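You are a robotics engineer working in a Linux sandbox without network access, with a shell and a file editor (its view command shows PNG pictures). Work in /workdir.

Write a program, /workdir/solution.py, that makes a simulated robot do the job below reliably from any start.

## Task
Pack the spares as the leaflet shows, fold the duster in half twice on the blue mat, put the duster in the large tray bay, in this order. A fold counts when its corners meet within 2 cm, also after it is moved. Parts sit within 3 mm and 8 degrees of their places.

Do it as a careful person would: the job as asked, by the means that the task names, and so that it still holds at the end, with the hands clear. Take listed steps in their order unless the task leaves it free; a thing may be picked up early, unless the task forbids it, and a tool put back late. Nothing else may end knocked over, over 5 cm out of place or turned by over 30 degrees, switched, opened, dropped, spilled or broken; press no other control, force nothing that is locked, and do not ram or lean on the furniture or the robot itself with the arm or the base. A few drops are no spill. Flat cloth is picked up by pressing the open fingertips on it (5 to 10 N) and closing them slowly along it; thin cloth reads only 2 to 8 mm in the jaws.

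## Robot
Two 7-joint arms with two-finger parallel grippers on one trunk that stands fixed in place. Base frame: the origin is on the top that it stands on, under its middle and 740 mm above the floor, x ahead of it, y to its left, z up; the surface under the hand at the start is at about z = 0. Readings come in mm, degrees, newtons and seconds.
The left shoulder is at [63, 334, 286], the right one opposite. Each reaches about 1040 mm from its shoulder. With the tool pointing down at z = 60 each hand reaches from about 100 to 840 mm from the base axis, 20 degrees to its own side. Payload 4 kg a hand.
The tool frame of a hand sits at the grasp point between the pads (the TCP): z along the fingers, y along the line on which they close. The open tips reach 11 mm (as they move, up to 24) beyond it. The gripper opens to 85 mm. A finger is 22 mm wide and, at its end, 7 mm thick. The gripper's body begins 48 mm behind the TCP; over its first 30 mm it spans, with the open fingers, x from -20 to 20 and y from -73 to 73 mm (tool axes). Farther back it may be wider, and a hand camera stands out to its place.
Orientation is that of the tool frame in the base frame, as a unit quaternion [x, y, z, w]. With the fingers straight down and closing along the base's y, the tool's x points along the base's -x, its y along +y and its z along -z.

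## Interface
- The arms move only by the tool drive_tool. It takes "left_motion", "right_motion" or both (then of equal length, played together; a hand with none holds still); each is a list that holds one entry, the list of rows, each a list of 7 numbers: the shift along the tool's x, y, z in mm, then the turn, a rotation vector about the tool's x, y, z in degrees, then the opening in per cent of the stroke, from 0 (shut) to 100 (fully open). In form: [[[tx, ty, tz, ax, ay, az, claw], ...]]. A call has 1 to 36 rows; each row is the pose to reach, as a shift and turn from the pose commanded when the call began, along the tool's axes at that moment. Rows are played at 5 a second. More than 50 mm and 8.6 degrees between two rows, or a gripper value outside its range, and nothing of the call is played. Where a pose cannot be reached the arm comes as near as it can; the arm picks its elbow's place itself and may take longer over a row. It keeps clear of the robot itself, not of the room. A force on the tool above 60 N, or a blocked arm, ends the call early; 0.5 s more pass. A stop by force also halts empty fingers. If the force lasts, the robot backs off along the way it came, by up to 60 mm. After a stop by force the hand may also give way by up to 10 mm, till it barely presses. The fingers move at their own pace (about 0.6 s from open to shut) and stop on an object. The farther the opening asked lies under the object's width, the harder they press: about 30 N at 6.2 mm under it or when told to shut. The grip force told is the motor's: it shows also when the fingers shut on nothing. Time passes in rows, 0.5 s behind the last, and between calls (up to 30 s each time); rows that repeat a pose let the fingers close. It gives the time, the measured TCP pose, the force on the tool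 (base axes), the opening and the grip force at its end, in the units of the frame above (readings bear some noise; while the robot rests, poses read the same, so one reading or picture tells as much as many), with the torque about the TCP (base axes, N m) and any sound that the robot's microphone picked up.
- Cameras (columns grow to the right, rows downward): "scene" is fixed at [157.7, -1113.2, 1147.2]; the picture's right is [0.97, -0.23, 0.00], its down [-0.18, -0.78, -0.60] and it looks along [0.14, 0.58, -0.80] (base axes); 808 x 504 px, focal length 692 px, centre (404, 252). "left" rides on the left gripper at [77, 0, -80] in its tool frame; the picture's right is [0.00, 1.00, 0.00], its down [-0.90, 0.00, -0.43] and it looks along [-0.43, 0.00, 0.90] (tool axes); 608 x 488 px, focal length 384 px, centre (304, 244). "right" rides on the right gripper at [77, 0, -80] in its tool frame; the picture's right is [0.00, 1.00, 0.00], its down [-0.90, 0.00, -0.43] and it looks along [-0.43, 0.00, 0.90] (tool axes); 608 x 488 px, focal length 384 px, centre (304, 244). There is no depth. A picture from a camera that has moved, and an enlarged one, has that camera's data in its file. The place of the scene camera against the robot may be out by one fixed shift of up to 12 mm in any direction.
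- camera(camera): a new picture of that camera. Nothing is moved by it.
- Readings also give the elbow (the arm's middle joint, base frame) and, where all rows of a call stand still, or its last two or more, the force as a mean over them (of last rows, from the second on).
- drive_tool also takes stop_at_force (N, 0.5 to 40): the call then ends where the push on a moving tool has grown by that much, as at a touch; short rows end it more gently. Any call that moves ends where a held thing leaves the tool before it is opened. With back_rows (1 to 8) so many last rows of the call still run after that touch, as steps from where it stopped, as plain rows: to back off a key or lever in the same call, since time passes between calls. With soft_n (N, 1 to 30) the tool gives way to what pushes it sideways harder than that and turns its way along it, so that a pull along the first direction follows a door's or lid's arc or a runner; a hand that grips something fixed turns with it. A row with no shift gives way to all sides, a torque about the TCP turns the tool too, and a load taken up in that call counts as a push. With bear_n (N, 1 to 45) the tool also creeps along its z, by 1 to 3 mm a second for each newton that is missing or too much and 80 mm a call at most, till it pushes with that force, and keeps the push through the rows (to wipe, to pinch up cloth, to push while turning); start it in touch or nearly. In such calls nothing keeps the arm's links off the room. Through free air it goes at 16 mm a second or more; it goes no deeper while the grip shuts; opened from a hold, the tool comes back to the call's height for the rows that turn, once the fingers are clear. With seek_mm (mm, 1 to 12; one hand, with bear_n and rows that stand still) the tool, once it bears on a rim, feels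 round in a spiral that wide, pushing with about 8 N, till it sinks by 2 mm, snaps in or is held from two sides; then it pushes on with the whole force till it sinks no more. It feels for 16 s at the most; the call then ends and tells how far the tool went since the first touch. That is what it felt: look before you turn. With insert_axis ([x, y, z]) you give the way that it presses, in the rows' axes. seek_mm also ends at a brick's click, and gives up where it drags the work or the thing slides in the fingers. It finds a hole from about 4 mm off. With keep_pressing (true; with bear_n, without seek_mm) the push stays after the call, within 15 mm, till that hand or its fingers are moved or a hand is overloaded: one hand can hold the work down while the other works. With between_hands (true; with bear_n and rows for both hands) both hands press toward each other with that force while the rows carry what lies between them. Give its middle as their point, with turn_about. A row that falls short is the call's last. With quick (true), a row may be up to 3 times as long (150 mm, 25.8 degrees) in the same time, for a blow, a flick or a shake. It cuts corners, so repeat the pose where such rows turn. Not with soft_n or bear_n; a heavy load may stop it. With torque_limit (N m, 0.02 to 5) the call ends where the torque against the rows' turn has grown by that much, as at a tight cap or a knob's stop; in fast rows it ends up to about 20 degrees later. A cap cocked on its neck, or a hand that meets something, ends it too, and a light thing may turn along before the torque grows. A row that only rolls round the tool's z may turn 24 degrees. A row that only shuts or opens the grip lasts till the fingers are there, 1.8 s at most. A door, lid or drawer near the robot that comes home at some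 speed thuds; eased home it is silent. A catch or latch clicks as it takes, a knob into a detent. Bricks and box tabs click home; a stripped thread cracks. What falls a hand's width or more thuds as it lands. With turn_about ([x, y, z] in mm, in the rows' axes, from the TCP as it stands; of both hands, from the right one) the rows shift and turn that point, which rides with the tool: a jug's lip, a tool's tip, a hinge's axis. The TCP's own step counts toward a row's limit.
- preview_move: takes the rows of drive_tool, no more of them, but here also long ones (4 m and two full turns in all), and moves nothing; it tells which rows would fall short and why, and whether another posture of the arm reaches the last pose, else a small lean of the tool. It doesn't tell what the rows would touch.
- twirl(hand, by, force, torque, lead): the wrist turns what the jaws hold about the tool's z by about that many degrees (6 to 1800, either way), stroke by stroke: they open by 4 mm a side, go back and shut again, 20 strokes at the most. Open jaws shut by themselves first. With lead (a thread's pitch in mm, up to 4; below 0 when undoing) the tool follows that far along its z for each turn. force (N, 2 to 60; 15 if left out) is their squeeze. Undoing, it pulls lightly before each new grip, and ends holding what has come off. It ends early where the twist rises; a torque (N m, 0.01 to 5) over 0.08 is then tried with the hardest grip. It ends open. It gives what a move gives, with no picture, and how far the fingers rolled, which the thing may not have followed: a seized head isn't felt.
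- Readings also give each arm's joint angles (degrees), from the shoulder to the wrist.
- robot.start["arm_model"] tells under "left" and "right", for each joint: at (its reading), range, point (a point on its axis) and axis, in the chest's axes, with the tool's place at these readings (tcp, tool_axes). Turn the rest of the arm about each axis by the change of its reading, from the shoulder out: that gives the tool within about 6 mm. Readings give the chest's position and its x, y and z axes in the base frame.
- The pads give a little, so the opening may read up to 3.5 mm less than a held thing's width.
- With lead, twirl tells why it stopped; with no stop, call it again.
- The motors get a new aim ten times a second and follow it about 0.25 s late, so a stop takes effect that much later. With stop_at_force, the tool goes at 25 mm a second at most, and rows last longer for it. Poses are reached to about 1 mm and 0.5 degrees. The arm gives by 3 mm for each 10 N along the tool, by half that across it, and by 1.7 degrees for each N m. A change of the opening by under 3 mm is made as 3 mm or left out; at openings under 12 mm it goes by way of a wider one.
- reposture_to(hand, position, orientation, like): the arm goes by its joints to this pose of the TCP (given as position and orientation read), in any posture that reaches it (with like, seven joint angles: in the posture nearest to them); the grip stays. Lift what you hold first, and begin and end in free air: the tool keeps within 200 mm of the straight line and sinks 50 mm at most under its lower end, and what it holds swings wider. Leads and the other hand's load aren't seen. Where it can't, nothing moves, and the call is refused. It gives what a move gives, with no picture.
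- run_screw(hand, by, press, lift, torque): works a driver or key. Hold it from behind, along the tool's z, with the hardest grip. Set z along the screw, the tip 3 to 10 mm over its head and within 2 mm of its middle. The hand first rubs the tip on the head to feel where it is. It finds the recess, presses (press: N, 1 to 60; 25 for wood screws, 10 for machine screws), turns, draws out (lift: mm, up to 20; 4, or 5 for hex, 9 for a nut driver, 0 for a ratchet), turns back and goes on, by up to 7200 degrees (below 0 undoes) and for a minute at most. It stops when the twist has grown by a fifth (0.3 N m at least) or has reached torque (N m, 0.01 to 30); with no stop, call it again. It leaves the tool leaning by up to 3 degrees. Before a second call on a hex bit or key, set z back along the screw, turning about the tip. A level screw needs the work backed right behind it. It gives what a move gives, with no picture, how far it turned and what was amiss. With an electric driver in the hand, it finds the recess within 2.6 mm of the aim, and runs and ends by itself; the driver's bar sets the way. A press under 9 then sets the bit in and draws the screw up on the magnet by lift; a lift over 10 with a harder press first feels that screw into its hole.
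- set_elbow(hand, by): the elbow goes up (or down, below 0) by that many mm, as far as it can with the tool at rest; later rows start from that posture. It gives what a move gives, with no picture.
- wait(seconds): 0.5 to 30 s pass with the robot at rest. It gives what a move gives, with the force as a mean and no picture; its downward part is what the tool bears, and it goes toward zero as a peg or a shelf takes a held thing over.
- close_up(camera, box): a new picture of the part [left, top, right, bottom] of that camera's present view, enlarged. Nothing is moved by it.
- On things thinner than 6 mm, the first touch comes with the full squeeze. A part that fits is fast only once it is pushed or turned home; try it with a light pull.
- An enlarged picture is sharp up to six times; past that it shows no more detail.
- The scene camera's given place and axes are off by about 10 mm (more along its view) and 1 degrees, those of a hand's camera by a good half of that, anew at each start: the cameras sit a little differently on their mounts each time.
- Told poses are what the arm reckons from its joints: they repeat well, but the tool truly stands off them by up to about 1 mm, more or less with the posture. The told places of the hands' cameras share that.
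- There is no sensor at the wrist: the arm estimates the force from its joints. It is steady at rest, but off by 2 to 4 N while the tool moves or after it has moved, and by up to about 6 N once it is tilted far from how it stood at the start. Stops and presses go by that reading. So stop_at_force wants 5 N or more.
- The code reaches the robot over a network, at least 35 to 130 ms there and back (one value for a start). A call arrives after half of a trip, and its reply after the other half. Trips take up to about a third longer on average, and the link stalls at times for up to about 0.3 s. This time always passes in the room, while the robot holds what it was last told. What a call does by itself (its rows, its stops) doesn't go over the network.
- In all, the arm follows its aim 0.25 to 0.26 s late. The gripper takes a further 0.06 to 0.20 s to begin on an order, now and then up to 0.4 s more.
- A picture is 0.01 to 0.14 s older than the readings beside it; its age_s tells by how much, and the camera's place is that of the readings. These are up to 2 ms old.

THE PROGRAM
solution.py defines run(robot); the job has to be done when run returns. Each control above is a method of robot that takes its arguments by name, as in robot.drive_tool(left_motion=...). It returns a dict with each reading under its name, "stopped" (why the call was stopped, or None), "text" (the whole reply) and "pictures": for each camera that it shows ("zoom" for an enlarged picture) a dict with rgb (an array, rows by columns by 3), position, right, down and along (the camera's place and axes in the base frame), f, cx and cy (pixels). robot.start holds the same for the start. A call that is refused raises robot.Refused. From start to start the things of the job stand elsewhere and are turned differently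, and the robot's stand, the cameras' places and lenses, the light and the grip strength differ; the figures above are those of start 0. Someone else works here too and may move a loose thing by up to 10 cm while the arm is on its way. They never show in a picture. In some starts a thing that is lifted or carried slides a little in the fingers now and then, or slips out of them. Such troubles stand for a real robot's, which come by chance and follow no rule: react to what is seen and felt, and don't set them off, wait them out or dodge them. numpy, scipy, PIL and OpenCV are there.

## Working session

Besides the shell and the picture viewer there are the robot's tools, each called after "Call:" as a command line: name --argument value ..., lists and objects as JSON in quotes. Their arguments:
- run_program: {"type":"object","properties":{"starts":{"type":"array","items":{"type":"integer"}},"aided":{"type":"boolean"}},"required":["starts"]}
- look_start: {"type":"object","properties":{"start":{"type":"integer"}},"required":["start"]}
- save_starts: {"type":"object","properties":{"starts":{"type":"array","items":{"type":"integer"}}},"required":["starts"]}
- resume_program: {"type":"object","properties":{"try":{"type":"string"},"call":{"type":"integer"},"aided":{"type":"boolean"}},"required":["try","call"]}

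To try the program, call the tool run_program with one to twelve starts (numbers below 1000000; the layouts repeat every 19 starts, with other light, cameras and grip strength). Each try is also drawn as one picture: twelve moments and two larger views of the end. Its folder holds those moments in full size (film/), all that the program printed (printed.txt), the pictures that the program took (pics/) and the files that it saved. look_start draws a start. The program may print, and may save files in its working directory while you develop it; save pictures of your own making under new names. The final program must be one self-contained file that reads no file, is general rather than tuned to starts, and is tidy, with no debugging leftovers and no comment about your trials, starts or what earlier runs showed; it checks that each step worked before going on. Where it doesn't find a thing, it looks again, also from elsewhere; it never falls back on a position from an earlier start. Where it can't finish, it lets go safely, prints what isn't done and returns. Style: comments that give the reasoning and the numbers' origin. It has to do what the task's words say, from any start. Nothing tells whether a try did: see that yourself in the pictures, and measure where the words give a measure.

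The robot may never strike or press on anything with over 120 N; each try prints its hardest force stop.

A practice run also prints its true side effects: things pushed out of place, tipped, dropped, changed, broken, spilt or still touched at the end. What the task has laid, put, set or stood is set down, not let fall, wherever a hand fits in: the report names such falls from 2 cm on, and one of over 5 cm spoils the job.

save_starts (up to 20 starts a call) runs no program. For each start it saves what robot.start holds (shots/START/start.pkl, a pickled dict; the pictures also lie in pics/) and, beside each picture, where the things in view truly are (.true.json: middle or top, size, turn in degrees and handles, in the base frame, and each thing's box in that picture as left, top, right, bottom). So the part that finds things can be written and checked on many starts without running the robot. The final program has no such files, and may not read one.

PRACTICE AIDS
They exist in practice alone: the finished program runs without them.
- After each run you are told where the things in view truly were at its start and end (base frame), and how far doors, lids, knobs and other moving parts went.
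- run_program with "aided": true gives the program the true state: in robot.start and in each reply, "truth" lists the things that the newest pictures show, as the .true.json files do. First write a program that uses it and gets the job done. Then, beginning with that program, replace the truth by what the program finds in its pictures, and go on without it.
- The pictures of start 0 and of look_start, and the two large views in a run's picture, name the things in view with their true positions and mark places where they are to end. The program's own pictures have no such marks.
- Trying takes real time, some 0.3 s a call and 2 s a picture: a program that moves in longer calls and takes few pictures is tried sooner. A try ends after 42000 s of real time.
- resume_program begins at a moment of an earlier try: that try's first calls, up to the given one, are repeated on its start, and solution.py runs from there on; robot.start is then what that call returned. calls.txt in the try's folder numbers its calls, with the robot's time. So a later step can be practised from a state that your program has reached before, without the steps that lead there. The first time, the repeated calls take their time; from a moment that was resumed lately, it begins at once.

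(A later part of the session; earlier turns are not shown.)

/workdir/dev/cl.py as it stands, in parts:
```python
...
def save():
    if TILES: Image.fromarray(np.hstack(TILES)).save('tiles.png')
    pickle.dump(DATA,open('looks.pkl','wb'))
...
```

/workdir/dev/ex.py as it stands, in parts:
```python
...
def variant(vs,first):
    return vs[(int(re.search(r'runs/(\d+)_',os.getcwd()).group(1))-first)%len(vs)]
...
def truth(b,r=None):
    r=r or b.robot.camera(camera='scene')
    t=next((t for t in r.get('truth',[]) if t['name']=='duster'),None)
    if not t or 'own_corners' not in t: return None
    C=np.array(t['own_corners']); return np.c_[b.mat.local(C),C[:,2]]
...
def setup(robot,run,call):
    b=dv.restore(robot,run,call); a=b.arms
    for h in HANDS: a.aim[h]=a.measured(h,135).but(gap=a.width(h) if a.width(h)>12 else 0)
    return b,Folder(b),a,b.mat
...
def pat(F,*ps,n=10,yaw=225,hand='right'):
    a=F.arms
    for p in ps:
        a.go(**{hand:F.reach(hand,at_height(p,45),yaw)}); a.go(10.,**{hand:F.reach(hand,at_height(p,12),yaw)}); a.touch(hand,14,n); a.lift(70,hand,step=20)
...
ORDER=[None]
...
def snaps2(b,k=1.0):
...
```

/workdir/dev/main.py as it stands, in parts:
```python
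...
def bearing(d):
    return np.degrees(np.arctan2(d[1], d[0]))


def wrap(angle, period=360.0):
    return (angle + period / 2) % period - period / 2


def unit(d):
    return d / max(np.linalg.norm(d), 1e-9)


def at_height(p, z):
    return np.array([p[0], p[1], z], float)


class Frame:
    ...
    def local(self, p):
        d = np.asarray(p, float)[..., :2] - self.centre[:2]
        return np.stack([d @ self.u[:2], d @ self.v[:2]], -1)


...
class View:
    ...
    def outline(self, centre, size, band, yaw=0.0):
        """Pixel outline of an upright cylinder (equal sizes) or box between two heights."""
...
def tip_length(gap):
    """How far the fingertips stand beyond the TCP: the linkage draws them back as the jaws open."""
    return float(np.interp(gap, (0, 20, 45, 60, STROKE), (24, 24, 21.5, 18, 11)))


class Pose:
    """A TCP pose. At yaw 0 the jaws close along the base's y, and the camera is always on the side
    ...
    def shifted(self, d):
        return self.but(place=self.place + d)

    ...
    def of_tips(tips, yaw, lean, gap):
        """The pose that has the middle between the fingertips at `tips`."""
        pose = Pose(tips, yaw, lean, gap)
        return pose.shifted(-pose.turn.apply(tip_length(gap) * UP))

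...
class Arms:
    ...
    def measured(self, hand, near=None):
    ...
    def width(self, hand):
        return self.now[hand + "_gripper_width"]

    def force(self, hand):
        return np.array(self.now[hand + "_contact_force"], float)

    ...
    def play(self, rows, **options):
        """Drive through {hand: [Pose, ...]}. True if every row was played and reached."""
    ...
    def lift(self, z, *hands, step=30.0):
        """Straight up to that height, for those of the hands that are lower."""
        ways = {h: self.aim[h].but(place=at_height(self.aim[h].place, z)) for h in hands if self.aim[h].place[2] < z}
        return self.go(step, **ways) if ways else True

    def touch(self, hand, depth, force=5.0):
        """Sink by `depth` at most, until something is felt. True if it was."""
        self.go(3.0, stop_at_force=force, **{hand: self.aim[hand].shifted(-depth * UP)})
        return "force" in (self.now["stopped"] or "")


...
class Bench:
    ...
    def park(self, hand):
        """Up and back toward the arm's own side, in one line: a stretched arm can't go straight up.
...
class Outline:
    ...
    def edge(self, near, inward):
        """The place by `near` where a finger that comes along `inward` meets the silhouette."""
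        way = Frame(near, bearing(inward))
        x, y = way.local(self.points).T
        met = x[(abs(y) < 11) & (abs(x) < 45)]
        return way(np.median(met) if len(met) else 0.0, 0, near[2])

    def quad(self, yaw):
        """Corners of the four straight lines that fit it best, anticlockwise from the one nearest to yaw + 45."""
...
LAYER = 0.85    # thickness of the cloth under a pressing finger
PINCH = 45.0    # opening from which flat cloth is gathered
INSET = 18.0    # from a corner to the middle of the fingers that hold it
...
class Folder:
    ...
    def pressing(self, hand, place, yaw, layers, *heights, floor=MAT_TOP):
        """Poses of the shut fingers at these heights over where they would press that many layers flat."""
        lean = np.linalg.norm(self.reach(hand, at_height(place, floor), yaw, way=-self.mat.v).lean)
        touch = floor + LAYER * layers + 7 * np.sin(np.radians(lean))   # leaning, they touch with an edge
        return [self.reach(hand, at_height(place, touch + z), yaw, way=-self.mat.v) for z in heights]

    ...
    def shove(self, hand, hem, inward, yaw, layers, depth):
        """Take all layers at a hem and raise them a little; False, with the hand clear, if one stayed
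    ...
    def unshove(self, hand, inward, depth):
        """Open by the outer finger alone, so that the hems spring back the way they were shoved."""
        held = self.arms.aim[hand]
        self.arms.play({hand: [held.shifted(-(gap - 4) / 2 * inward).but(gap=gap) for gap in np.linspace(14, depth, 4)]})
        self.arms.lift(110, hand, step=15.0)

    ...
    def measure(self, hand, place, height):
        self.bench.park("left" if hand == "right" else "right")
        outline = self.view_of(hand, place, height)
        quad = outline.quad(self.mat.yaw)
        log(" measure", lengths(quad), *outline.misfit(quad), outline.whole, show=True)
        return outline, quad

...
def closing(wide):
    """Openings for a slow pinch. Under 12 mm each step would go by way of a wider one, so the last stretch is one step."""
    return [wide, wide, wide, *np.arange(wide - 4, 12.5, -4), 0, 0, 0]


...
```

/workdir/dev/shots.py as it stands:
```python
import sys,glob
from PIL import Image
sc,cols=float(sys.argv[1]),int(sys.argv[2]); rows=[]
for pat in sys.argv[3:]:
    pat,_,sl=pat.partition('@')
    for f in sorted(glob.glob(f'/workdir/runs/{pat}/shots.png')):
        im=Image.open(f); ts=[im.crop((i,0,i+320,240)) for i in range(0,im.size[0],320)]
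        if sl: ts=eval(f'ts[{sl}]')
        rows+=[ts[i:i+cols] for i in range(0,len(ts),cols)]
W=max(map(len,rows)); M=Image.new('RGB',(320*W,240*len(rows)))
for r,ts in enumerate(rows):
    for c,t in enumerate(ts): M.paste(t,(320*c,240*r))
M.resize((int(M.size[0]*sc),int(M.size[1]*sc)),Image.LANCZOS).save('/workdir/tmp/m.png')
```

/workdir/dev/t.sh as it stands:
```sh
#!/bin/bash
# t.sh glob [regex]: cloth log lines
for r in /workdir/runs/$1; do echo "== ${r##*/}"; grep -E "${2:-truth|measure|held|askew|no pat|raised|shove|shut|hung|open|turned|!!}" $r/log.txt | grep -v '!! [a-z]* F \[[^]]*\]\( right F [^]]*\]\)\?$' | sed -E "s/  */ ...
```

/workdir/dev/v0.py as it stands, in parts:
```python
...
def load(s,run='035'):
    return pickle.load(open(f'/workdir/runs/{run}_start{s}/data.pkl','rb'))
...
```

Call:
resume_program --try "103_start0" --call 147 --aided true

```text
start 0: the program ran to its end; ended at 405 s after 49 calls; force stops 0; side effects: none; picture: runs/108_start0/film.png
truly, at the start (base frame, mm): spares tray middle [389.0, -438.0, 12.0], turned -45.0 degrees; red wire nozzle middle [608.0, -462.0, 23.0], turned -26.0 degrees; yellow wire nozzle middle [434.0, -600.0, 23.0], turned -18.0 degrees; green wire nozzle middle [576.0, -572.0, 23.0], turned -57.0 degrees; spare sensor middle [660.0, -409.0, 23.0], turned -68.0 degrees; oil dropper middle [600.0, -630.0, 37.0], turned -82.0 degrees; grease pot middle [521.0, -691.0, 16.0], turned -14.0 degrees; test wire spool middle [541.0, -516.0, 17.0], turned -57.0 degrees; fuse pack middle [497.0, -552.0, 16.0], turned -34.0 degrees; duster middle [184.0, -192.0, 23.0], its own corners [[86.0, -217.0, 16.0], [173.0, -241.0, 5.0], [193.0, -240.0, 18.0], [220.0, -118.0, 4.0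]], 24% lying open; blue mat top [159.0, -202.0, 3.0], turned -45.0 degrees; large tray bay top [344.0, -483.0, 4.0], turned -45.0 degrees; leaflet middle [567.0, -94.0, 133.0], turned -63.0 degrees
truly, at the end (base frame, mm): spares tray middle [389.0, -438.0, 12.0], turned -45.0 degrees; red wire nozzle middle [608.0, -462.0, 23.0], turned -26.0 degrees; yellow wire nozzle middle [434.0, -600.0, 23.0], turned -18.0 degrees; green wire nozzle middle [576.0, -572.0, 23.0], turned -57.0 degrees; spare sensor middle [660.0, -409.0, 23.0], turned -68.0 degrees; oil dropper middle [600.0, -630.0, 37.0], turned -82.0 degrees; grease pot middle [521.0, -691.0, 16.0], turned -14.0 degrees; test wire spool middle [541.0, -516.0, 17.0], turned -57.0 degrees; fuse pack middle [497.0, -552.0, 16.0], turned -34.0 degrees; duster middle [347.0, -479.0, 13.0], its own corners [[351.0, -394.0, 9.0], [338.0, -401.0, 5.0], [358.0, -399.0, 5.0], [364.0, -412.0, 5.0]], 24% lying open; blue mat top [159.0, -202.0, 3.0], turned -45.0 degrees; large tray bay top [344.0, -483.0, 4.0], turned -45.0 degrees; leaflet middle [567.0, -94.0, 133.0], turned -63.0 degrees
inside [[20, 11], [11, 11], [5, 1], [9, 6]] 
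 z -8:-0.1/4 0:0.0/5 4:-0.1/3 8:1.0/7 12:3.1/10 16:3.0/8 20:3.3/11 26:3.0/11 34:2.9/12
  state Br -95,148,7 Tr-1,4,5 Bl -100,159,6 Tl1,-4,-2 |12
  !! left F [-2.5  2.3 12.1]
 probed Br -88,151,11 Tr-9,-1,-4 Bl -99,155,4 Tl-4,5,2 |18
  !! right F [ 4.  -2.6 12.2]
  shoved 36 0.65 10.1 10.1
  !! right F [ 5.8 -4.  12.3]
  shoved 45 0.65 10.4 10.1
  shoved 52 0.65 10.4 10.1
  raised 10.1 0 
  hung 10.1 Br -65,157,101 Tr7,-8,-14 Bl -38,152,78 Tl-21,5,-1 |36
  held 10.1 Br 270,3,9 Tr-4,-11,-4 Bl 294,-4,5 Tl-9,8,1 |28
  open Br 268,0,9 Tr-3,-11,-4 Bl 295,-4,5 Tl-11,7,0 |31
  !! right F [-2.3  2.9 15.8]
  state Br 272,1,9 Tr-4,-14,-4 Bl 294,-2,5 Tl-13,5,0 |28
```

```bash
cd /workdir && python3 dev/shots.py 0.7 7 '107*' '108*'
```

```text
(no output)
```

View /workdir/tmp/m.png

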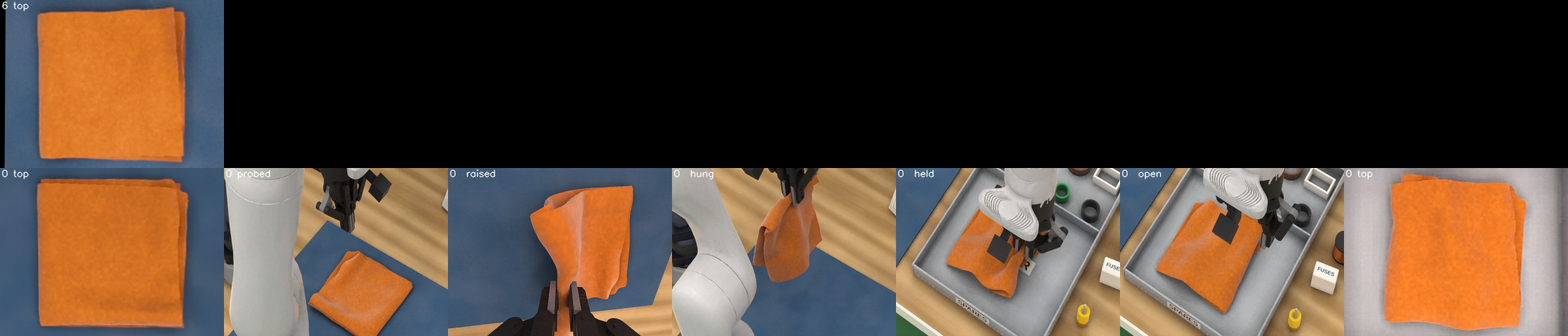

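```bash
cd /workdir && cat >> dev/ex2.py <<'E'
def order4(b):
    C=truth(b); ORDER[0]=list(np.argsort(-C[:,2]))
def carry(F,outline,quad,aside=48,depth=66,z=38,pin=False,lean=0):
    arms,tray=F.arms,F.bench.tray
    along=unit(quad[0]-quad[1]); inward=np.cross(along,UP)
    if not (depth:=F.shove('right',outline.edge(quad[1]+aside*along,inward),inward,bearing(along)+180,4,depth)): return
    held=arms.aim['right'].but(lean=0*UP)
    arms.go(15.,right=[held.shifted(d*inward+h*UP) for d,h in((15,66),(25,140))])
    dv.log('  hung',arms.width('right'),snap=1)
    v=BAY_CENTRE[1]+(outline.middle-held.place)@along
    arms.go(20.,right=[Pose(tray(u,w,200),tray.yaw+yaw) for u,w,yaw in((-70,10,135),(-70,v,90))])
    arms.go(12.,-tray.u,right=[Pose(tray(u,v,h),tray.yaw+90,-l*tray.u) for u,h,l in((-70,150,0),(-55,120,0),(-15-(depth-53),75,lean/2),(77-depth,z,lean))])
    dv.log('  held',arms.width('right'),snap=1)
    F.unshove('right',-tray.u,depth-6); dv.log('  open',snap=1)
    o,q=F.measure('right',tray(*BAY_CENTRE),260)
    for w in(aside,28,9): F.pat('right',tray.yaw+90,[q[0]-u*tray.u-w*tray.v for u in(52,40,28,16,5)],4,TRAY_FLOOR)
E
cat > solution.py <<'E'
import sys; sys.path.insert(0,'/workdir/dev')
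from ex2 import *
A,B=('076_start6',201),('074_start0',147)
def run(robot):
    (r,call),k=variant([(A,dict(depth=68)),(B,dict(depth=68)),(A,dict(depth=60,aside=34)),(B,dict(depth=60,aside=34))],109)
    b,F,a,mat=setup(robot,r,call); dv.QUIET=True; snaps2(b); order4(b)
    carry(F,*F.measure('left',mat(-30,85),330),**k)
    F.measure('right',b.tray(*BAY_CENTRE),260)
E
```

```text
(no output)
```

Call:
resume_program --try "106_start6" --call 201 --aided true

```text
start 6: the program ran to its end; ended at 550 s after 43 calls; force stops 0; side effects: none; picture: runs/109_start6/film.png
truly, at the start (base frame, mm): spares tray middle [389.0, -438.0, 12.0], turned -45.0 degrees; red wire nozzle middle [615.0, -474.0, 23.0], turned -31.0 degrees; yellow wire nozzle middle [413.0, -666.0, 23.0], turned -77.0 degrees; green wire nozzle middle [561.0, -465.0, 23.0], turned -75.0 degrees; spare sensor middle [615.0, -416.0, 23.0], turned -34.0 degrees; oil dropper middle [577.0, -654.0, 37.0], turned -20.0 degrees; grease pot middle [475.0, -701.0, 16.0], turned -46.0 degrees; test wire spool middle [552.0, -525.0, 17.0], turned -35.0 degrees; fuse pack middle [452.0, -638.0, 16.0], turned -69.0 degrees; duster middle [184.0, -192.0, 23.0], its own corners [[86.0, -217.0, 16.0], [173.0, -241.0, 5.0], [193.0, -240.0, 18.0], [220.0, -118.0, 4.0]], 24% lying open; blue mat top [159.0, -201.0, 3.0], turned -45.0 degrees; large tray bay top [344.0, -483.0, 4.0], turned -45.0 degrees; leaflet middle [606.0, -135.0, 133.0], turned -55.0 degrees
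truly, at the end (base frame, mm): spares tray middle [389.0, -438.0, 12.0], turned -45.0 degrees; red wire nozzle middle [615.0, -474.0, 23.0], turned -31.0 degrees; yellow wire nozzle middle [413.0, -666.0, 23.0], turned -77.0 degrees; green wire nozzle middle [561.0, -465.0, 23.0], turned -75.0 degrees; spare sensor middle [615.0, -416.0, 23.0], turned -34.0 degrees; oil dropper middle [577.0, -654.0, 37.0], turned -20.0 degrees; grease pot middle [475.0, -701.0, 16.0], turned -46.0 degrees; test wire spool middle [552.0, -525.0, 17.0], turned -35.0 degrees; fuse pack middle [452.0, -638.0, 16.0], turned -69.0 degrees; duster middle [344.0, -479.0, 9.0], its own corners [[427.0, -465.0, 7.0], [423.0, -474.0, 5.0], [430.0, -481.0, 12.0], [435.0, -484.0, 5.0]], 25% lying open; blue mat top [159.0, -201.0, 3.0], turned -45.0 degrees; large tray bay top [344.0, -483.0, 4.0], turned -45.0 degrees; leaflet middle [606.0, -135.0, 133.0], turned -55.0 degrees
```

Call:
resume_program --try "103_start0" --call 147 --aided true

```text
start 0: the program ran to its end; ended at 394 s after 37 calls; force stops 0; side effects: none; picture: runs/110_start0/film.png
truly, at the start (base frame, mm): spares tray middle [389.0, -438.0, 12.0], turned -45.0 degrees; red wire nozzle middle [608.0, -462.0, 23.0], turned -26.0 degrees; yellow wire nozzle middle [434.0, -600.0, 23.0], turned -18.0 degrees; green wire nozzle middle [576.0, -572.0, 23.0], turned -57.0 degrees; spare sensor middle [660.0, -409.0, 23.0], turned -68.0 degrees; oil dropper middle [600.0, -630.0, 37.0], turned -82.0 degrees; grease pot middle [521.0, -691.0, 16.0], turned -14.0 degrees; test wire spool middle [541.0, -516.0, 17.0], turned -57.0 degrees; fuse pack middle [497.0, -552.0, 16.0], turned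 -34.0 degrees; duster middle [184.0, -192.0, 23.0], its own corners [[86.0, -217.0, 16.0], [173.0, -241.0, 5.0], [193.0, -240.0, 18.0], [220.0, -118.0, 4.0]], 24% lying open; blue mat top [159.0, -202.0, 3.0], turned -45.0 degrees; large tray bay top [344.0, -483.0, 4.0], turned -45.0 degrees; leaflet middle [567.0, -94.0, 133.0], turned -63.0 degrees
truly, at the end (base frame, mm): spares tray middle [389.0, -438.0, 12.0], turned -45.0 degrees; red wire nozzle middle [608.0, -462.0, 23.0], turned -26.0 degrees; yellow wire nozzle middle [434.0, -600.0, 23.0], turned -18.0 degrees; green wire nozzle middle [576.0, -572.0, 23.0], turned -57.0 degrees; spare sensor middle [660.0, -409.0, 23.0], turned -68.0 degrees; oil dropper middle [600.0, -630.0, 37.0], turned -82.0 degrees; grease pot middle [521.0, -691.0, 16.0], turned -14.0 degrees; test wire spool middle [541.0, -516.0, 17.0], turned -57.0 degrees; fuse pack middle [497.0, -552.0, 16.0], turned -34.0 degrees; duster middle [340.0, -476.0, 10.0], its own corners [[426.0, -476.0, 8.0], [417.0, -472.0, 5.0], [422.0, -456.0, 5.0], [416.0, -466.0, 5.0]], 26% lying open; blue mat top [159.0, -202.0, 3.0], turned -45.0 degrees; large tray bay top [344.0, -483.0, 4.0], turned -45.0 degrees; leaflet middle [567.0, -94.0, 133.0], turned -63.0 degrees
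```

Call:
resume_program --try "106_start6" --call 201 --aided true

```text
start 6: the program ran to its end; ended at 551 s after 43 calls; force stops 0; side effects: none; picture: runs/111_start6/film.png
truly, at the start (base frame, mm): spares tray middle [389.0, -438.0, 12.0], turned -45.0 degrees; red wire nozzle middle [615.0, -474.0, 23.0], turned -31.0 degrees; yellow wire nozzle middle [413.0, -666.0, 23.0], turned -77.0 degrees; green wire nozzle middle [561.0, -465.0, 23.0], turned -75.0 degrees; spare sensor middle [615.0, -416.0, 23.0], turned -34.0 degrees; oil dropper middle [577.0, -654.0, 37.0], turned -20.0 degrees; grease pot middle [475.0, -701.0, 16.0], turned -46.0 degrees; test wire spool middle [552.0, -525.0, 17.0], turned -35.0 degrees; fuse pack middle [452.0, -638.0, 16.0], turned -69.0 degrees; duster middle [184.0, -192.0, 23.0], its own corners [[86.0, -217.0, 16.0], [173.0, -241.0, 5.0], [193.0, -240.0, 18.0], [220.0, -118.0, 4.0]], 24% lying open; blue mat top [159.0, -201.0, 3.0], turned -45.0 degrees; large tray bay top [344.0, -483.0, 4.0], turned -45.0 degrees; leaflet middle [606.0, -135.0, 133.0], turned -55.0 degrees
truly, at the end (base frame, mm): spares tray middle [389.0, -438.0, 12.0], turned -45.0 degrees; red wire nozzle middle [615.0, -474.0, 23.0], turned -31.0 degrees; yellow wire nozzle middle [413.0, -666.0, 23.0], turned -77.0 degrees; green wire nozzle middle [561.0, -465.0, 23.0], turned -75.0 degrees; spare sensor middle [615.0, -416.0, 23.0], turned -34.0 degrees; oil dropper middle [577.0, -654.0, 37.0], turned -20.0 degrees; grease pot middle [475.0, -701.0, 16.0], turned -46.0 degrees; test wire spool middle [552.0, -525.0, 17.0], turned -35.0 degrees; fuse pack middle [452.0, -638.0, 16.0], turned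 -69.0 degrees; duster middle [345.0, -473.0, 9.0], its own corners [[437.0, -470.0, 5.0], [426.0, -477.0, 5.0], [427.0, -467.0, 15.0], [432.0, -463.0, 9.0]], 26% lying open; blue mat top [159.0, -201.0, 3.0], turned -45.0 degrees; large tray bay top [344.0, -483.0, 4.0], turned -45.0 degrees; leaflet middle [606.0, -135.0, 133.0], turned -55.0 degrees
```

Call:
resume_program --try "103_start0" --call 147 --aided true

```text
start 0: the program ran to its end; ended at 393 s after 37 calls; force stops 0; side effects: none; picture: runs/112_start0/film.png
truly, at the start (base frame, mm): spares tray middle [389.0, -438.0, 12.0], turned -45.0 degrees; red wire nozzle middle [608.0, -462.0, 23.0], turned -26.0 degrees; yellow wire nozzle middle [434.0, -600.0, 23.0], turned -18.0 degrees; green wire nozzle middle [576.0, -572.0, 23.0], turned -57.0 degrees; spare sensor middle [660.0, -409.0, 23.0], turned -68.0 degrees; oil dropper middle [600.0, -630.0, 37.0], turned -82.0 degrees; grease pot middle [521.0, -691.0, 16.0], turned -14.0 degrees; test wire spool middle [541.0, -516.0, 17.0], turned -57.0 degrees; fuse pack middle [497.0, -552.0, 16.0], turned -34.0 degrees; duster middle [184.0, -192.0, 23.0], its own corners [[86.0, -217.0, 16.0], [173.0, -241.0, 5.0], [193.0, -240.0, 18.0], [220.0, -118.0, 4.0]], 24% lying open; blue mat top [159.0, -202.0, 3.0], turned -45.0 degrees; large tray bay top [344.0, -483.0, 4.0], turned -45.0 degrees; leaflet middle [567.0, -94.0, 133.0], turned -63.0 degrees
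truly, at the end (base frame, mm): spares tray middle [389.0, -438.0, 12.0], turned -45.0 degrees; red wire nozzle middle [608.0, -462.0, 23.0], turned -26.0 degrees; yellow wire nozzle middle [434.0, -600.0, 23.0], turned -18.0 degrees; green wire nozzle middle [576.0, -572.0, 23.0], turned -57.0 degrees; spare sensor middle [660.0, -409.0, 23.0], turned -68.0 degrees; oil dropper middle [600.0, -630.0, 37.0], turned -82.0 degrees; grease pot middle [521.0, -691.0, 16.0], turned -14.0 degrees; test wire spool middle [541.0, -516.0, 17.0], turned -57.0 degrees; fuse pack middle [497.0, -552.0, 16.0], turned -34.0 degrees; duster middle [347.0, -475.0, 8.0], its own corners [[433.0, -485.0, 8.0], [421.0, -478.0, 10.0], [440.0, -479.0, 5.0], [416.0, -483.0, 5.0]], 26% lying open; blue mat top [159.0, -202.0, 3.0], turned -45.0 degrees; large tray bay top [344.0, -483.0, 4.0], turned -45.0 degrees; leaflet middle [567.0, -94.0, 133.0], turned -63.0 degrees
```

```bash
cd /workdir && for g in '109*' '11[012]*'; do bash dev/t.sh "$g" 'state|shoved|hung|held|open|!!'; done; python3 dev/shots.py 0.7 7 '109*' '11[012]*'
```

```text
== 109_start6
[204] state Br -86,163,18 Tr-11,-3,-7 Bl -96,157,4 Tl-4,-1,1 |20
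[211] shoved 68 0.99 11 9.9
[214] shoved 77 0.99 10 10.5
[217] shoved 84 0.99 10 10.5
[222] hung 9.9 Br -94,55,205 Tr-8,-4,1 Bl -100,55,199 Tl-6,-6,7 |13
[225] held 9.9 Br 330,-8,30 Tr-6,8,0 Bl 330,-2,22 Tl-6,6,7 |14
[228] open Br 369,-7,9 Tr-6,7,0 Bl 361,-3,15 Tl-10,8,5 |25
[230] state Br 369,-7,9 Tr-6,7,0 Bl 361,-3,15 Tl-10,8,5 |25
[244] state Br 391,-6,12 Tr6,1,-7 Bl 381,-6,5 Tl-4,9,2 |21
== 110_start0
[150] state Br -95,152,12 Tr1,-4,-5 Bl -99,155,4 Tl-1,4,2 |12
[157] shoved 68 0.89 9.2 8.1
[162] hung 6.4 Br -86,67,211 Tr-6,-6,-9 Bl -95,66,182 Tl-1,1,9 |30
[165] held 5.9 Br 346,-17,39 Tr-1,6,-11 Bl 348,-9,7 Tl2,1,12 |33
[168] open Br 371,-7,20 Tr-4,1,-11 Bl 365,-7,5 Tl3,8,2 |16
[170] state Br 371,-7,20 Tr-4,1,-11 Bl 365,-7,5 Tl3,8,2 |16
[184] state Br 383,-4,8 Tr-9,-4,-3 Bl 369,-4,5 Tl-3,11,0 |21
== 111_start6
[204] state Br -86,163,18 Tr-11,-3,-7 Bl -96,157,4 Tl-4,-1,1 |20
[211] shoved 60 2.06 10 10.9
[214] shoved 69 2.06 10 10.5
[217] shoved 76 2.06 7.1 6.8
[222] hung 6.8 Br -94,58,223 Tr-4,-1,-9 Bl -92,52,207 Tl-9,1,0 |18
[225] held 6.5 Br 337,-8,47 Tr2,2,-10 Bl 334,-13,32 Tl1,12,-2 |19
[228] open Br 376,-4,27 Tr-4,8,-13 Bl 371,-6,6 Tl-8,9,5 |22
[230] state Br 376,-4,27 Tr-4,8,-13 Bl 371,-6,6 Tl-8,9,5 |22
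[244] state Br 379,2,15 Tr1,6,-6 Bl 385,-6,5 Tl3,13,0 |16
== 112_start0
[150] state Br -95,152,12 Tr1,-4,-5 Bl -99,155,4 Tl-1,4,2 |12
[157] shoved 60 1.76 7.3 6.4
[162] hung 5.9 Br -91,67,206 Tr8,-2,-2 Bl -95,65,187 Tl-2,1,8 |21
[165] held 5.9 Br 348,-10,32 Tr-2,-6,-2 Bl 347,-5,13 Tl1,2,8 |20
[168] open Br 386,-7,23 Tr-11,-4,1 Bl 379,-2,5 Tl4,4,5 |22
[170] state Br 386,-7,23 Tr-11,-4,1 Bl 379,-2,5 Tl4,4,5 |22
[184] state Br 394,-5,8 Tr-13,-4,2 Bl 381,-16,5 Tl14,20,0 |24
```

View /workdir/tmp/m.png

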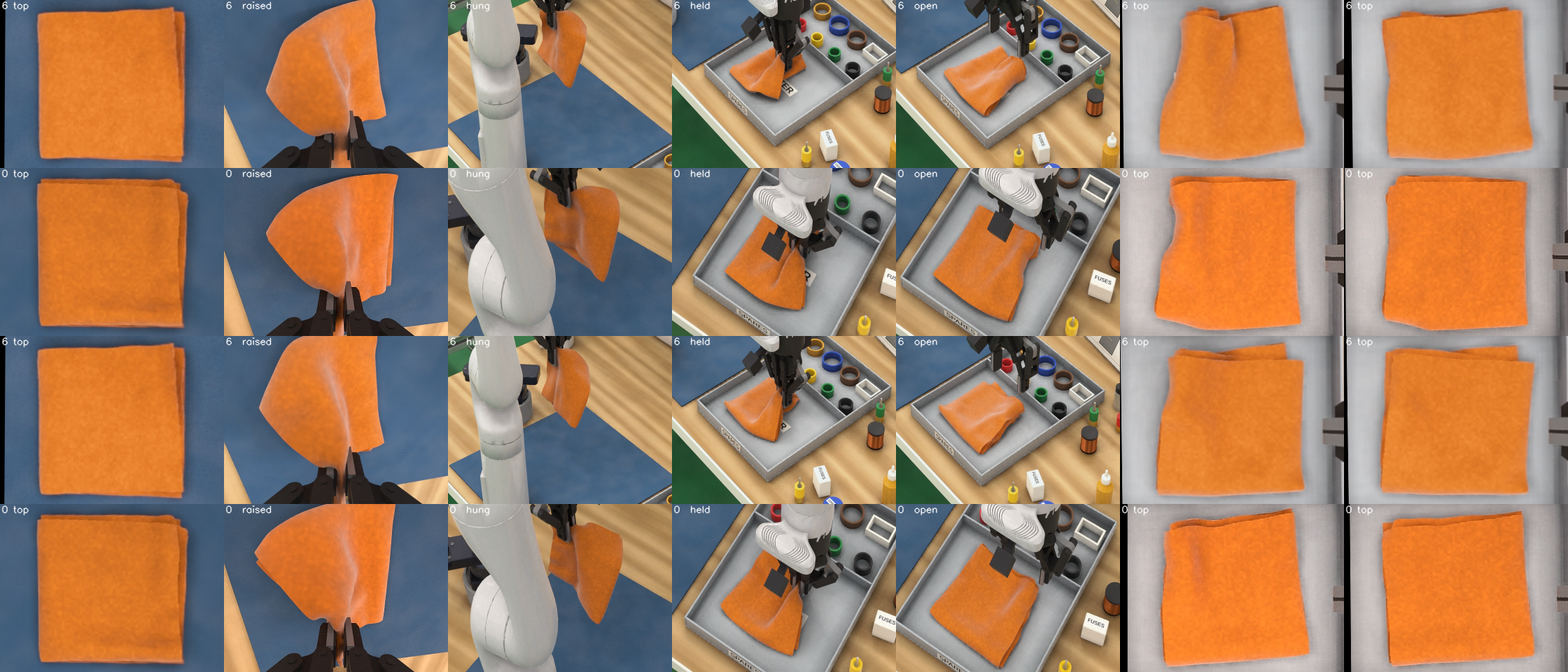

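```bash
cd /workdir; python3 -c "
import json,glob
d=json.load(open(glob.glob('shots/0/pics/*scene*.true.json')[0]))
print([t for t in (d if isinstance(d,list) else d['things']) if 'tray' in t['name']])"; grep -n DIVIDER dev/src/*.py
cat >> dev/ex2.py <<'E'
def jog(F,q,over=18,pin=50,pats=True):
    tray,a=F.bench.tray,F.arms; yaw=tray.yaw+90; nook=tray(109,31)
    s=q[0]-pin*(tray.u+tray.v); e=nook-(pin-over)*(tray.u+tray.v)
    rows=F.pressing('right',s,yaw,4,60,8,2,-2,-2,floor=TRAY_FLOOR)+F.pressing('right',e,yaw,4,-2,-2,22,floor=TRAY_FLOOR)
    a.go(right=rows[0]); a.go(6.,right=rows[1:]); a.lift(110,'right')
    F.measure('right',tray(*BAY_CENTRE),260)
    if pats: F.pat('right',yaw,[nook-u*tray.u-v*tray.v for u,v in((12,16),(28,16),(12,38),(30,38),(48,20),(48,42),(14,60),(36,62))],4,TRAY_FLOOR)
E
cat > solution.py <<'E'
import sys; sys.path.insert(0,'/workdir/dev')
from ex2 import *
A,B=('076_start6',244),('074_start0',184)
def run(robot):
    (r,call),k=variant([(B,dict(over=18)),(A,dict(over=18))],113)
    b,F,a,mat=setup(robot,r,call); dv.QUIET=True; snaps2(b); order4(b)
    jog(F,F.measure('right',b.tray(*BAY_CENTRE),260)[1],**k)
    F.measure('right',b.tray(*BAY_CENTRE),260); dv.log(' end',snap=1)
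E
tail -1 runs/112*/calls.txt runs/109*/calls.txt 2>/dev/null || for f in runs/112*/calls.txt runs/109*/calls.txt; do tail -1 $f; done
```

```text
[{'name': 'spares tray', 'centre': [389.0, -438.0, 12.0], 'size': [226.0, 330.0, 24.0], 'yaw': -45.0, 'tilt': 0, 'foot_top_z': [0.0, 24.0], 'box': [356, 222, 545, 408]}, {'name': 'large tray bay', 'top': [344.0, -483.0, 4.0], 'size': [218.0, 196.0], 'yaw': -45.0}]
dev/src/a_head.py:25:DIVIDER = 31.0                             # v of the wall between the bay and the holders
dev/src/e_pack.py:173:            room += [abs(edge + 1.5).min() - 1.5, np.maximum(abs(p[:, 1] - DIVIDER) - 1.5, edge).min()]
184 392.6 s camera
244 549.8 s camera
```

Call:
resume_program --try "112_start0" --call 184 --aided true

```text
start 0: the program ran to its end; ended at 430 s after 17 calls; force stops 0; side effects: none; picture: runs/113_start0/film.png
truly, at the start (base frame, mm): spares tray middle [389.0, -438.0, 12.0], turned -45.0 degrees; red wire nozzle middle [608.0, -462.0, 23.0], turned -26.0 degrees; yellow wire nozzle middle [434.0, -600.0, 23.0], turned -18.0 degrees; green wire nozzle middle [576.0, -572.0, 23.0], turned -57.0 degrees; spare sensor middle [660.0, -409.0, 23.0], turned -68.0 degrees; oil dropper middle [600.0, -630.0, 37.0], turned -82.0 degrees; grease pot middle [521.0, -691.0, 16.0], turned -14.0 degrees; test wire spool middle [541.0, -516.0, 17.0], turned -57.0 degrees; fuse pack middle [497.0, -552.0, 16.0], turned -34.0 degrees; duster middle [184.0, -192.0, 23.0], its own corners [[86.0, -217.0, 16.0], [173.0, -241.0, 5.0], [193.0, -240.0, 18.0], [220.0, -118.0, 4.0]], 24% lying open; blue mat top [159.0, -202.0, 3.0], turned -45.0 degrees; large tray bay top [344.0, -483.0, 4.0], turned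 -45.0 degrees; leaflet middle [567.0, -94.0, 133.0], turned -63.0 degrees
truly, at the end (base frame, mm): spares tray middle [389.0, -438.0, 12.0], turned -45.0 degrees; red wire nozzle middle [608.0, -462.0, 23.0], turned -26.0 degrees; yellow wire nozzle middle [434.0, -600.0, 23.0], turned -18.0 degrees; green wire nozzle middle [576.0, -572.0, 23.0], turned -57.0 degrees; spare sensor middle [660.0, -409.0, 23.0], turned -68.0 degrees; oil dropper middle [600.0, -630.0, 37.0], turned -82.0 degrees; grease pot middle [521.0, -691.0, 16.0], turned -14.0 degrees; test wire spool middle [541.0, -516.0, 17.0], turned -57.0 degrees; fuse pack middle [497.0, -552.0, 16.0], turned -34.0 degrees; duster middle [399.0, -491.0, 8.0], its own corners [[484.0, -496.0, 9.0], [473.0, -491.0, 12.0], [490.0, -490.0, 5.0], [466.0, -494.0, 5.0]], 25% lying open; blue mat top [159.0, -202.0, 3.0], turned -45.0 degrees; large tray bay top [344.0, -483.0, 4.0], turned -45.0 degrees; leaflet middle [567.0, -94.0, 133.0], turned -63.0 degrees
```

Call:
resume_program --try "109_start6" --call 244 --aided true

```text
start 6: the program ran to its end; ended at 586 s after 17 calls; force stops 0; side effects: none; picture: runs/114_start6/film.png
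truly, at the start (base frame, mm): spares tray middle [389.0, -438.0, 12.0], turned -45.0 degrees; red wire nozzle middle [615.0, -474.0, 23.0], turned -31.0 degrees; yellow wire nozzle middle [413.0, -666.0, 23.0], turned -77.0 degrees; green wire nozzle middle [561.0, -465.0, 23.0], turned -75.0 degrees; spare sensor middle [615.0, -416.0, 23.0], turned -34.0 degrees; oil dropper middle [577.0, -654.0, 37.0], turned -20.0 degrees; grease pot middle [475.0, -701.0, 16.0], turned -46.0 degrees; test wire spool middle [552.0, -525.0, 17.0], turned -35.0 degrees; fuse pack middle [452.0, -638.0, 16.0], turned -69.0 degrees; duster middle [184.0, -192.0, 23.0], its own corners [[86.0, -217.0, 16.0], [173.0, -241.0, 5.0], [193.0, -240.0, 18.0], [220.0, -118.0, 4.0]], 24% lying open; blue mat top [159.0, -201.0, 3.0], turned -45.0 degrees; large tray bay top [344.0, -483.0, 4.0], turned -45.0 degrees; leaflet middle [606.0, -135.0, 133.0], turned -55.0 degrees
truly, at the end (base frame, mm): spares tray middle [389.0, -438.0, 12.0], turned -45.0 degrees; red wire nozzle middle [615.0, -474.0, 23.0], turned -31.0 degrees; yellow wire nozzle middle [413.0, -666.0, 23.0], turned -77.0 degrees; green wire nozzle middle [561.0, -465.0, 23.0], turned -75.0 degrees; spare sensor middle [615.0, -416.0, 23.0], turned -34.0 degrees; oil dropper middle [577.0, -654.0, 37.0], turned -20.0 degrees; grease pot middle [475.0, -701.0, 16.0], turned -46.0 degrees; test wire spool middle [552.0, -525.0, 17.0], turned -35.0 degrees; fuse pack middle [452.0, -638.0, 16.0], turned -69.0 degrees; duster middle [402.0, -495.0, 10.0], its own corners [[481.0, -482.0, 7.0], [480.0, -487.0, 5.0], [489.0, -492.0, 17.0], [487.0, -495.0, 5.0]], 24% lying open; blue mat top [159.0, -201.0, 3.0], turned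 -45.0 degrees; large tray bay top [344.0, -483.0, 4.0], turned -45.0 degrees; leaflet middle [606.0, -135.0, 133.0], turned -55.0 degrees
```

```bash
cd /workdir && for g in '11[34]*'; do bash dev/t.sh "$g" 'state|shoved|hung|held|open|!!'; done; python3 dev/shots.py 1 4 '11[34]*'
```

```text
== 113_start0
[187] state Br 381,-9,10 Tr13,4,-2 Bl 381,-16,5 Tl14,20,0 |24
[192] state Br 426,24,17 Tr13,4,-3 Bl 428,20,5 Tl11,11,1 |19
[199] state Br 427,19,12 Tr11,4,-3 Bl 424,12,5 Tl14,20,0 |24
== 114_start6
[247] state Br 391,-6,12 Tr-13,9,-5 Bl 396,-5,5 Tl-16,-1,0 |21
[252] state Br 441,31,25 Tr-11,-1,-17 Bl 437,31,5 Tl-5,-1,0 |22
[259] state Br 440,28,17 Tr-13,1,-10 Bl 441,24,5 Tl-11,1,0 |16
```

View /workdir/tmp/m.png

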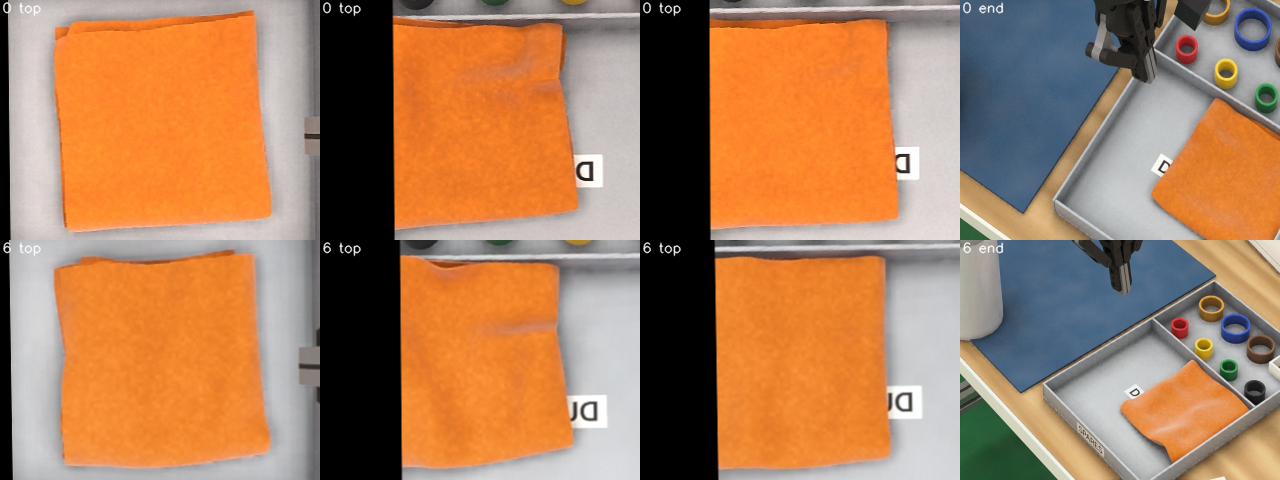

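```bash
cd /workdir && ls runs/110_start0 runs/110_start0/pics runs/110_start0/film | head -60; grep measure runs/109*/log.txt runs/11[012]*/log.txt | cut -c1-120
```

```text
runs/110_start0:
bench.pkl
calls.txt
film
film.png
joints.txt
log.txt
looks.pkl
pics
printed.txt
shots.png
solution.py
tiles.png

runs/110_start0/film:
00_321s.png
01_321s.png
02_321s.png
03_338s.png
04_338s.png
05_343s.png
06_343s.png
07_364s.png
08_364s.png
09_389s.png
10_389s.png
11_394s.png

runs/110_start0/pics:
183_left.json
183_left.png
184_scene.json
184_scene.png
186_left.json
186_left.png
196_right.json
196_right.png
198_scene.json
198_scene.png
199_zoom.json
199_zoom.png
202_zoom.json
202_zoom.png
205_zoom.json
205_zoom.png
207_right.json
207_right.png
223_right.json
223_right.png
runs/109_start6/log.txt:[204]  measure [139.8 145.6 137.1 136.7] [1.9 5.3 3.3 1. ] 3.63 True
runs/109_start6/log.txt:[230]  measure [ 86.  140.3 148.6 142.1] [ 5.   0.6  6.4 14.9] 9.25 True
runs/109_start6/log.txt:[244]  measure [128.8 136.9 137.4 138.3] [3.  1.7 4.6 6.7] 4.41 True
runs/110_start0/log.txt:[150]  measure [144.9 140.7 136.1 140.4] [4.2 9.7 1.2 2.8] 7.13 True
runs/110_start0/log.txt:[170]  measure [100.5 142.5 143.9 149.4] [ 0.5  1.7  4.2 14.2] 14.48 True
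runs/110_start0/log.txt:[184]  measure [130.4 140.6 136.4 148.8] [ 8.7  3.   1.6 11.1] 8.76 True
runs/111_start6/log.txt:[204]  measure [139.8 145.6 137.1 136.7] [1.9 5.3 3.3 1. ] 3.63 True
runs/111_start6/log.txt:[230]  measure [124.7 142.1 143.7 137.9] [ 1.5 18.3  1.   9.1] 14.16 True
runs/111_start6/log.txt:[244]  measure [142.5 141.9 138.7 134.6] [ 1.6 17.4  0.9  4.6] 13.75 True
runs/112_start0/log.txt:[150]  measure [144.9 140.7 136.1 140.4] [4.2 9.7 1.2 2.8] 7.13 True
runs/112_start0/log.txt:[170]  measure [121.3 138.8 143.3 136.2] [5.  0.3 2.6 6.6] 4.38 True
runs/112_start0/log.txt:[184]  measure [134.6 137.8 139.1 137.8] [4.5 0.8 2.3 2.3] 2.75 True
```

```bash
cd /workdir && python3 -c "
from PIL import Image, ImageOps
import glob,numpy as np
ims=[]
for r in ('109','110','111','112'):
    f=sorted(glob.glob(f'runs/{r}*/pics/*_right.png'))[-1]
    a=np.asarray(Image.open(f).convert('RGB')).astype(float)[10:300,160:450]
    g=a[...,1]; m=(a[...,0]>a[...,2]*1.8); lo,hi=np.percentile(g[m],(1,99.5))
    ims.append(np.clip((g-lo)/(hi-lo)*200+30,0,255).astype(np.uint8))
Image.fromarray(np.hstack(ims)).resize((1508,377),Image.LANCZOS).save('tmp/m.png')"
```

```text
(no output)
```

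View /workdir/tmp/m.png

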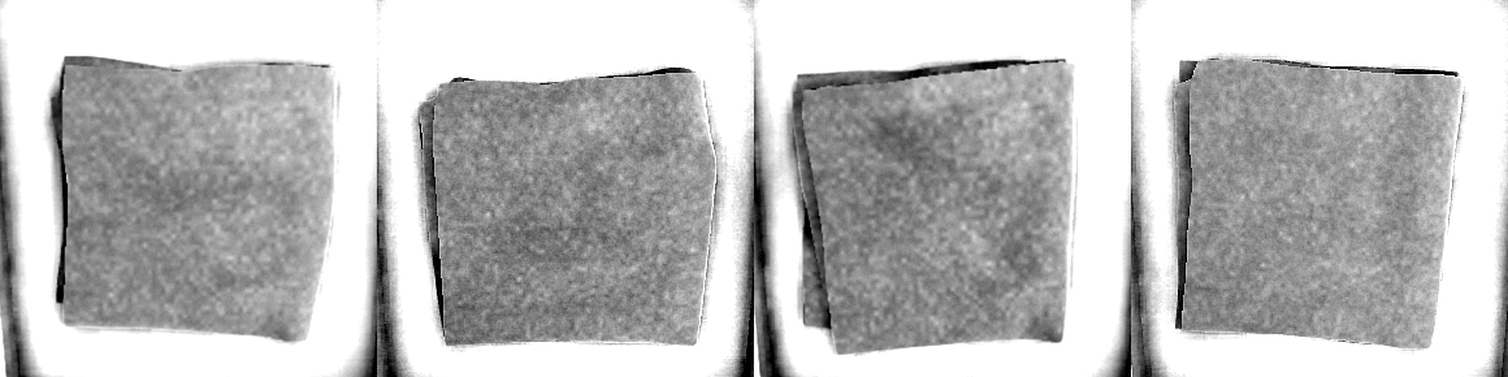

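```bash
cd /workdir
cat >> dev/ex2.py <<'E'
def bulldoze(F,o,q,far,gap=75.,hand='left'):
    a,mat=F.arms,F.mat; F.bench.park(OTHER[hand])
    s=o.edge((q[2]+q[3])/2,mat.v)-17*mat.v; d=(far-mat.local(q[1])[1]+6)*mat.v
    g=Pose.of_tips(at_height(s,MAT_TOP),F.yaw+90,0*UP,gap)
    a.go(**{hand:g.shifted(60*UP)}); a.go(15.,**{hand:g.shifted(12*UP)}); a.touch(hand,21)
    g=a.measured(hand).but(gap=gap); dv.log('  touch',g.place[2],a.force(hand)[2])
    a.go(5.,**{hand:[g,g.shifted(d),g.shifted(d-8*mat.v)]}); dv.log('  pushed',a.force(hand)[2],snap=1); a.lift(110,hand)
def gather(F,hand,outer,inward,wide,floor_in,floor_out,force=10):
    """outer finger on the stack at `outer`, inner one `wide` further in and still"""
    a=F.arms; yaw=135+wrap(bearing(inward)-90-135); F.bench.park(OTHER[hand]); step=floor_in-floor_out
    def pose(gap):
        h=step*min(1,max(gap-8,0)/20)
        return Pose.of_tips(at_height(outer,floor_in+3.4-h/2)+(wide-max(gap,8)/2)*inward,yaw,np.degrees(h/(gap+7))*inward,gap)
    rows=[pose(g) for g in closing(wide)]
    a.go(**{hand:rows[0].shifted(60*UP)}); a.go(15.,**{hand:rows[0].shifted(14*UP)}); a.touch(hand,21)
    sunk=(a.aim[hand].place-rows[0].place)[2]*UP
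    a.play({hand:[p.shifted(sunk) for p in rows]},bear_n=force)
    shut=a.aim[hand].but(gap=0.,lean=0*UP); dv.log('  gathered',sunk[2],a.width(hand),snap=1)
    a.go(8.,**{hand:[shut.shifted(4*UP),shut.shifted(3*inward+15*UP),shut.shifted(20*inward+45*UP)]})
    a.go(15.,**{hand:[shut.shifted(35*inward+110*UP),shut.shifted(45*inward+185*UP)]}); dv.log('  hung',a.width(hand),snap=1)
def ungather(F,inward,wide,force=6):
    a=F.arms; a.touch('right',16); g=a.aim['right']; dv.log('  down',g.place[2],snap=1)
    a.play({'right':[g.shifted(-(gap-6)/2*inward+(tip_length(gap)-24)*UP).but(gap=gap) for gap in(6,14,*np.arange(18,wide+6,4))]},bear_n=force)
    a.lift(110,'right',step=15.); dv.log('  open',snap=1)
E
cat > solution.py <<'E'
import sys; sys.path.insert(0,'/workdir/dev')
from ex2 import *
A,B=('076_start6',201),('074_start0',147)
def run(robot):
    (r,call),k=variant([(B,dict()),(A,dict())],115)
    b,F,a,mat=setup(robot,r,call); dv.QUIET=True; snaps2(b); order4(b); tray=b.tray
    bulldoze(F,*F.measure('left',mat(-30,85),330),250)
    o,q=F.measure('left',mat(-30,170),330)
    along=unit(q[0]-q[1]); inward=np.cross(along,UP); aside=34
    gather(F,'right',o.edge(q[1]+aside*along,inward)+17*inward,inward,48,MAT_TOP,0)
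    v=BAY_CENTRE[1]+67-aside
    a.go(20.,right=[Pose(mat(100,120,210),a.aim['right'].yaw)]+[Pose(tray(u,w,200),tray.yaw+yaw) for u,w,yaw in((-70,10,135),(-70,v,90))])
    a.go(12.,-tray.u,right=[Pose(tray(u,v,h),tray.yaw+90) for u,h in((-70,150),(-55,120),(-25,75),(12,40))])
    ungather(F,-tray.u,48)
    F.measure('right',b.tray(*BAY_CENTRE),260)
E
```

```text
(no output)
```

Call:
resume_program --try "103_start0" --call 147 --aided true

```text
start 0: the program ran to its end; ended at 379 s after 30 calls; force stops 0; side effects: none; picture: runs/115_start0/film.png
truly, at the start (base frame, mm): spares tray middle [389.0, -438.0, 12.0], turned -45.0 degrees; red wire nozzle middle [608.0, -462.0, 23.0], turned -26.0 degrees; yellow wire nozzle middle [434.0, -600.0, 23.0], turned -18.0 degrees; green wire nozzle middle [576.0, -572.0, 23.0], turned -57.0 degrees; spare sensor middle [660.0, -409.0, 23.0], turned -68.0 degrees; oil dropper middle [600.0, -630.0, 37.0], turned -82.0 degrees; grease pot middle [521.0, -691.0, 16.0], turned -14.0 degrees; test wire spool middle [541.0, -516.0, 17.0], turned -57.0 degrees; fuse pack middle [497.0, -552.0, 16.0], turned -34.0 degrees; duster middle [184.0, -192.0, 23.0], its own corners [[86.0, -217.0, 16.0], [173.0, -241.0, 5.0], [193.0, -240.0, 18.0], [220.0, -118.0, 4.0]], 24% lying open; blue mat top [159.0, -202.0, 3.0], turned -45.0 degrees; large tray bay top [344.0, -483.0, 4.0], turned -45.0 degrees; leaflet middle [567.0, -94.0, 133.0], turned -63.0 degrees
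truly, at the end (base frame, mm): spares tray middle [389.0, -438.0, 12.0], turned -45.0 degrees; red wire nozzle middle [608.0, -462.0, 23.0], turned -26.0 degrees; yellow wire nozzle middle [434.0, -600.0, 23.0], turned -18.0 degrees; green wire nozzle middle [576.0, -572.0, 23.0], turned -57.0 degrees; spare sensor middle [660.0, -409.0, 23.0], turned -68.0 degrees; oil dropper middle [600.0, -630.0, 37.0], turned -82.0 degrees; grease pot middle [521.0, -691.0, 16.0], turned -14.0 degrees; test wire spool middle [541.0, -516.0, 17.0], turned -57.0 degrees; fuse pack middle [497.0, -552.0, 16.0], turned -34.0 degrees; duster middle [331.0, -461.0, 19.0], its own corners [[435.0, -497.0, 5.0], [394.0, -420.0, 12.0], [363.0, -386.0, 6.0], [348.0, -386.0, 5.0]], 28% lying open; blue mat top [159.0, -202.0, 3.0], turned -45.0 degrees; large tray bay top [344.0, -483.0, 4.0], turned -45.0 degrees; leaflet middle [567.0, -94.0, 133.0], turned -63.0 degrees
```

```bash
cd /workdir && for g in '115*'; do bash dev/t.sh "$g" 'state|touch|pushed|gathered|hung|down|open|!!'; done; python3 dev/shots.py 1 4 '115*'
```

```text
== 115_start0
[150] state Br -95,152,12 Tr1,-4,-5 Bl -99,155,4 Tl-1,4,2 |12
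[153] touch 18 0.9
[156] pushed -0.7 Br -100,168,11 Tr0,-7,-4 Bl -102,164,4 Tl-5,5,1 |10
[159] state Br -102,166,11 Tr1,-6,-4 Bl -102,164,4 Tl-5,5,1 |10
[165] gathered 7.03 5.3 Br -107,135,23 Tr2,23,-16 Bl -102,164,4 Tl-7,3,1 |37
[168] hung 4.5 Br -106,79,170 Tr11,-18,-28 Bl -49,127,4 Tl-7,11,0 |183
[172] down 34 Br 363,-9,5 Tr-71,8,8 Bl 261,2,5 Tl11,8,0 |102
[175] open Br 404,-12,5 Tr-83,25,7 Bl 264,5,5 Tl11,11,1 |141
[177] state Br 404,-12,5 Tr-83,25,7 Bl 264,5,5 Tl11,11,1 |141
```

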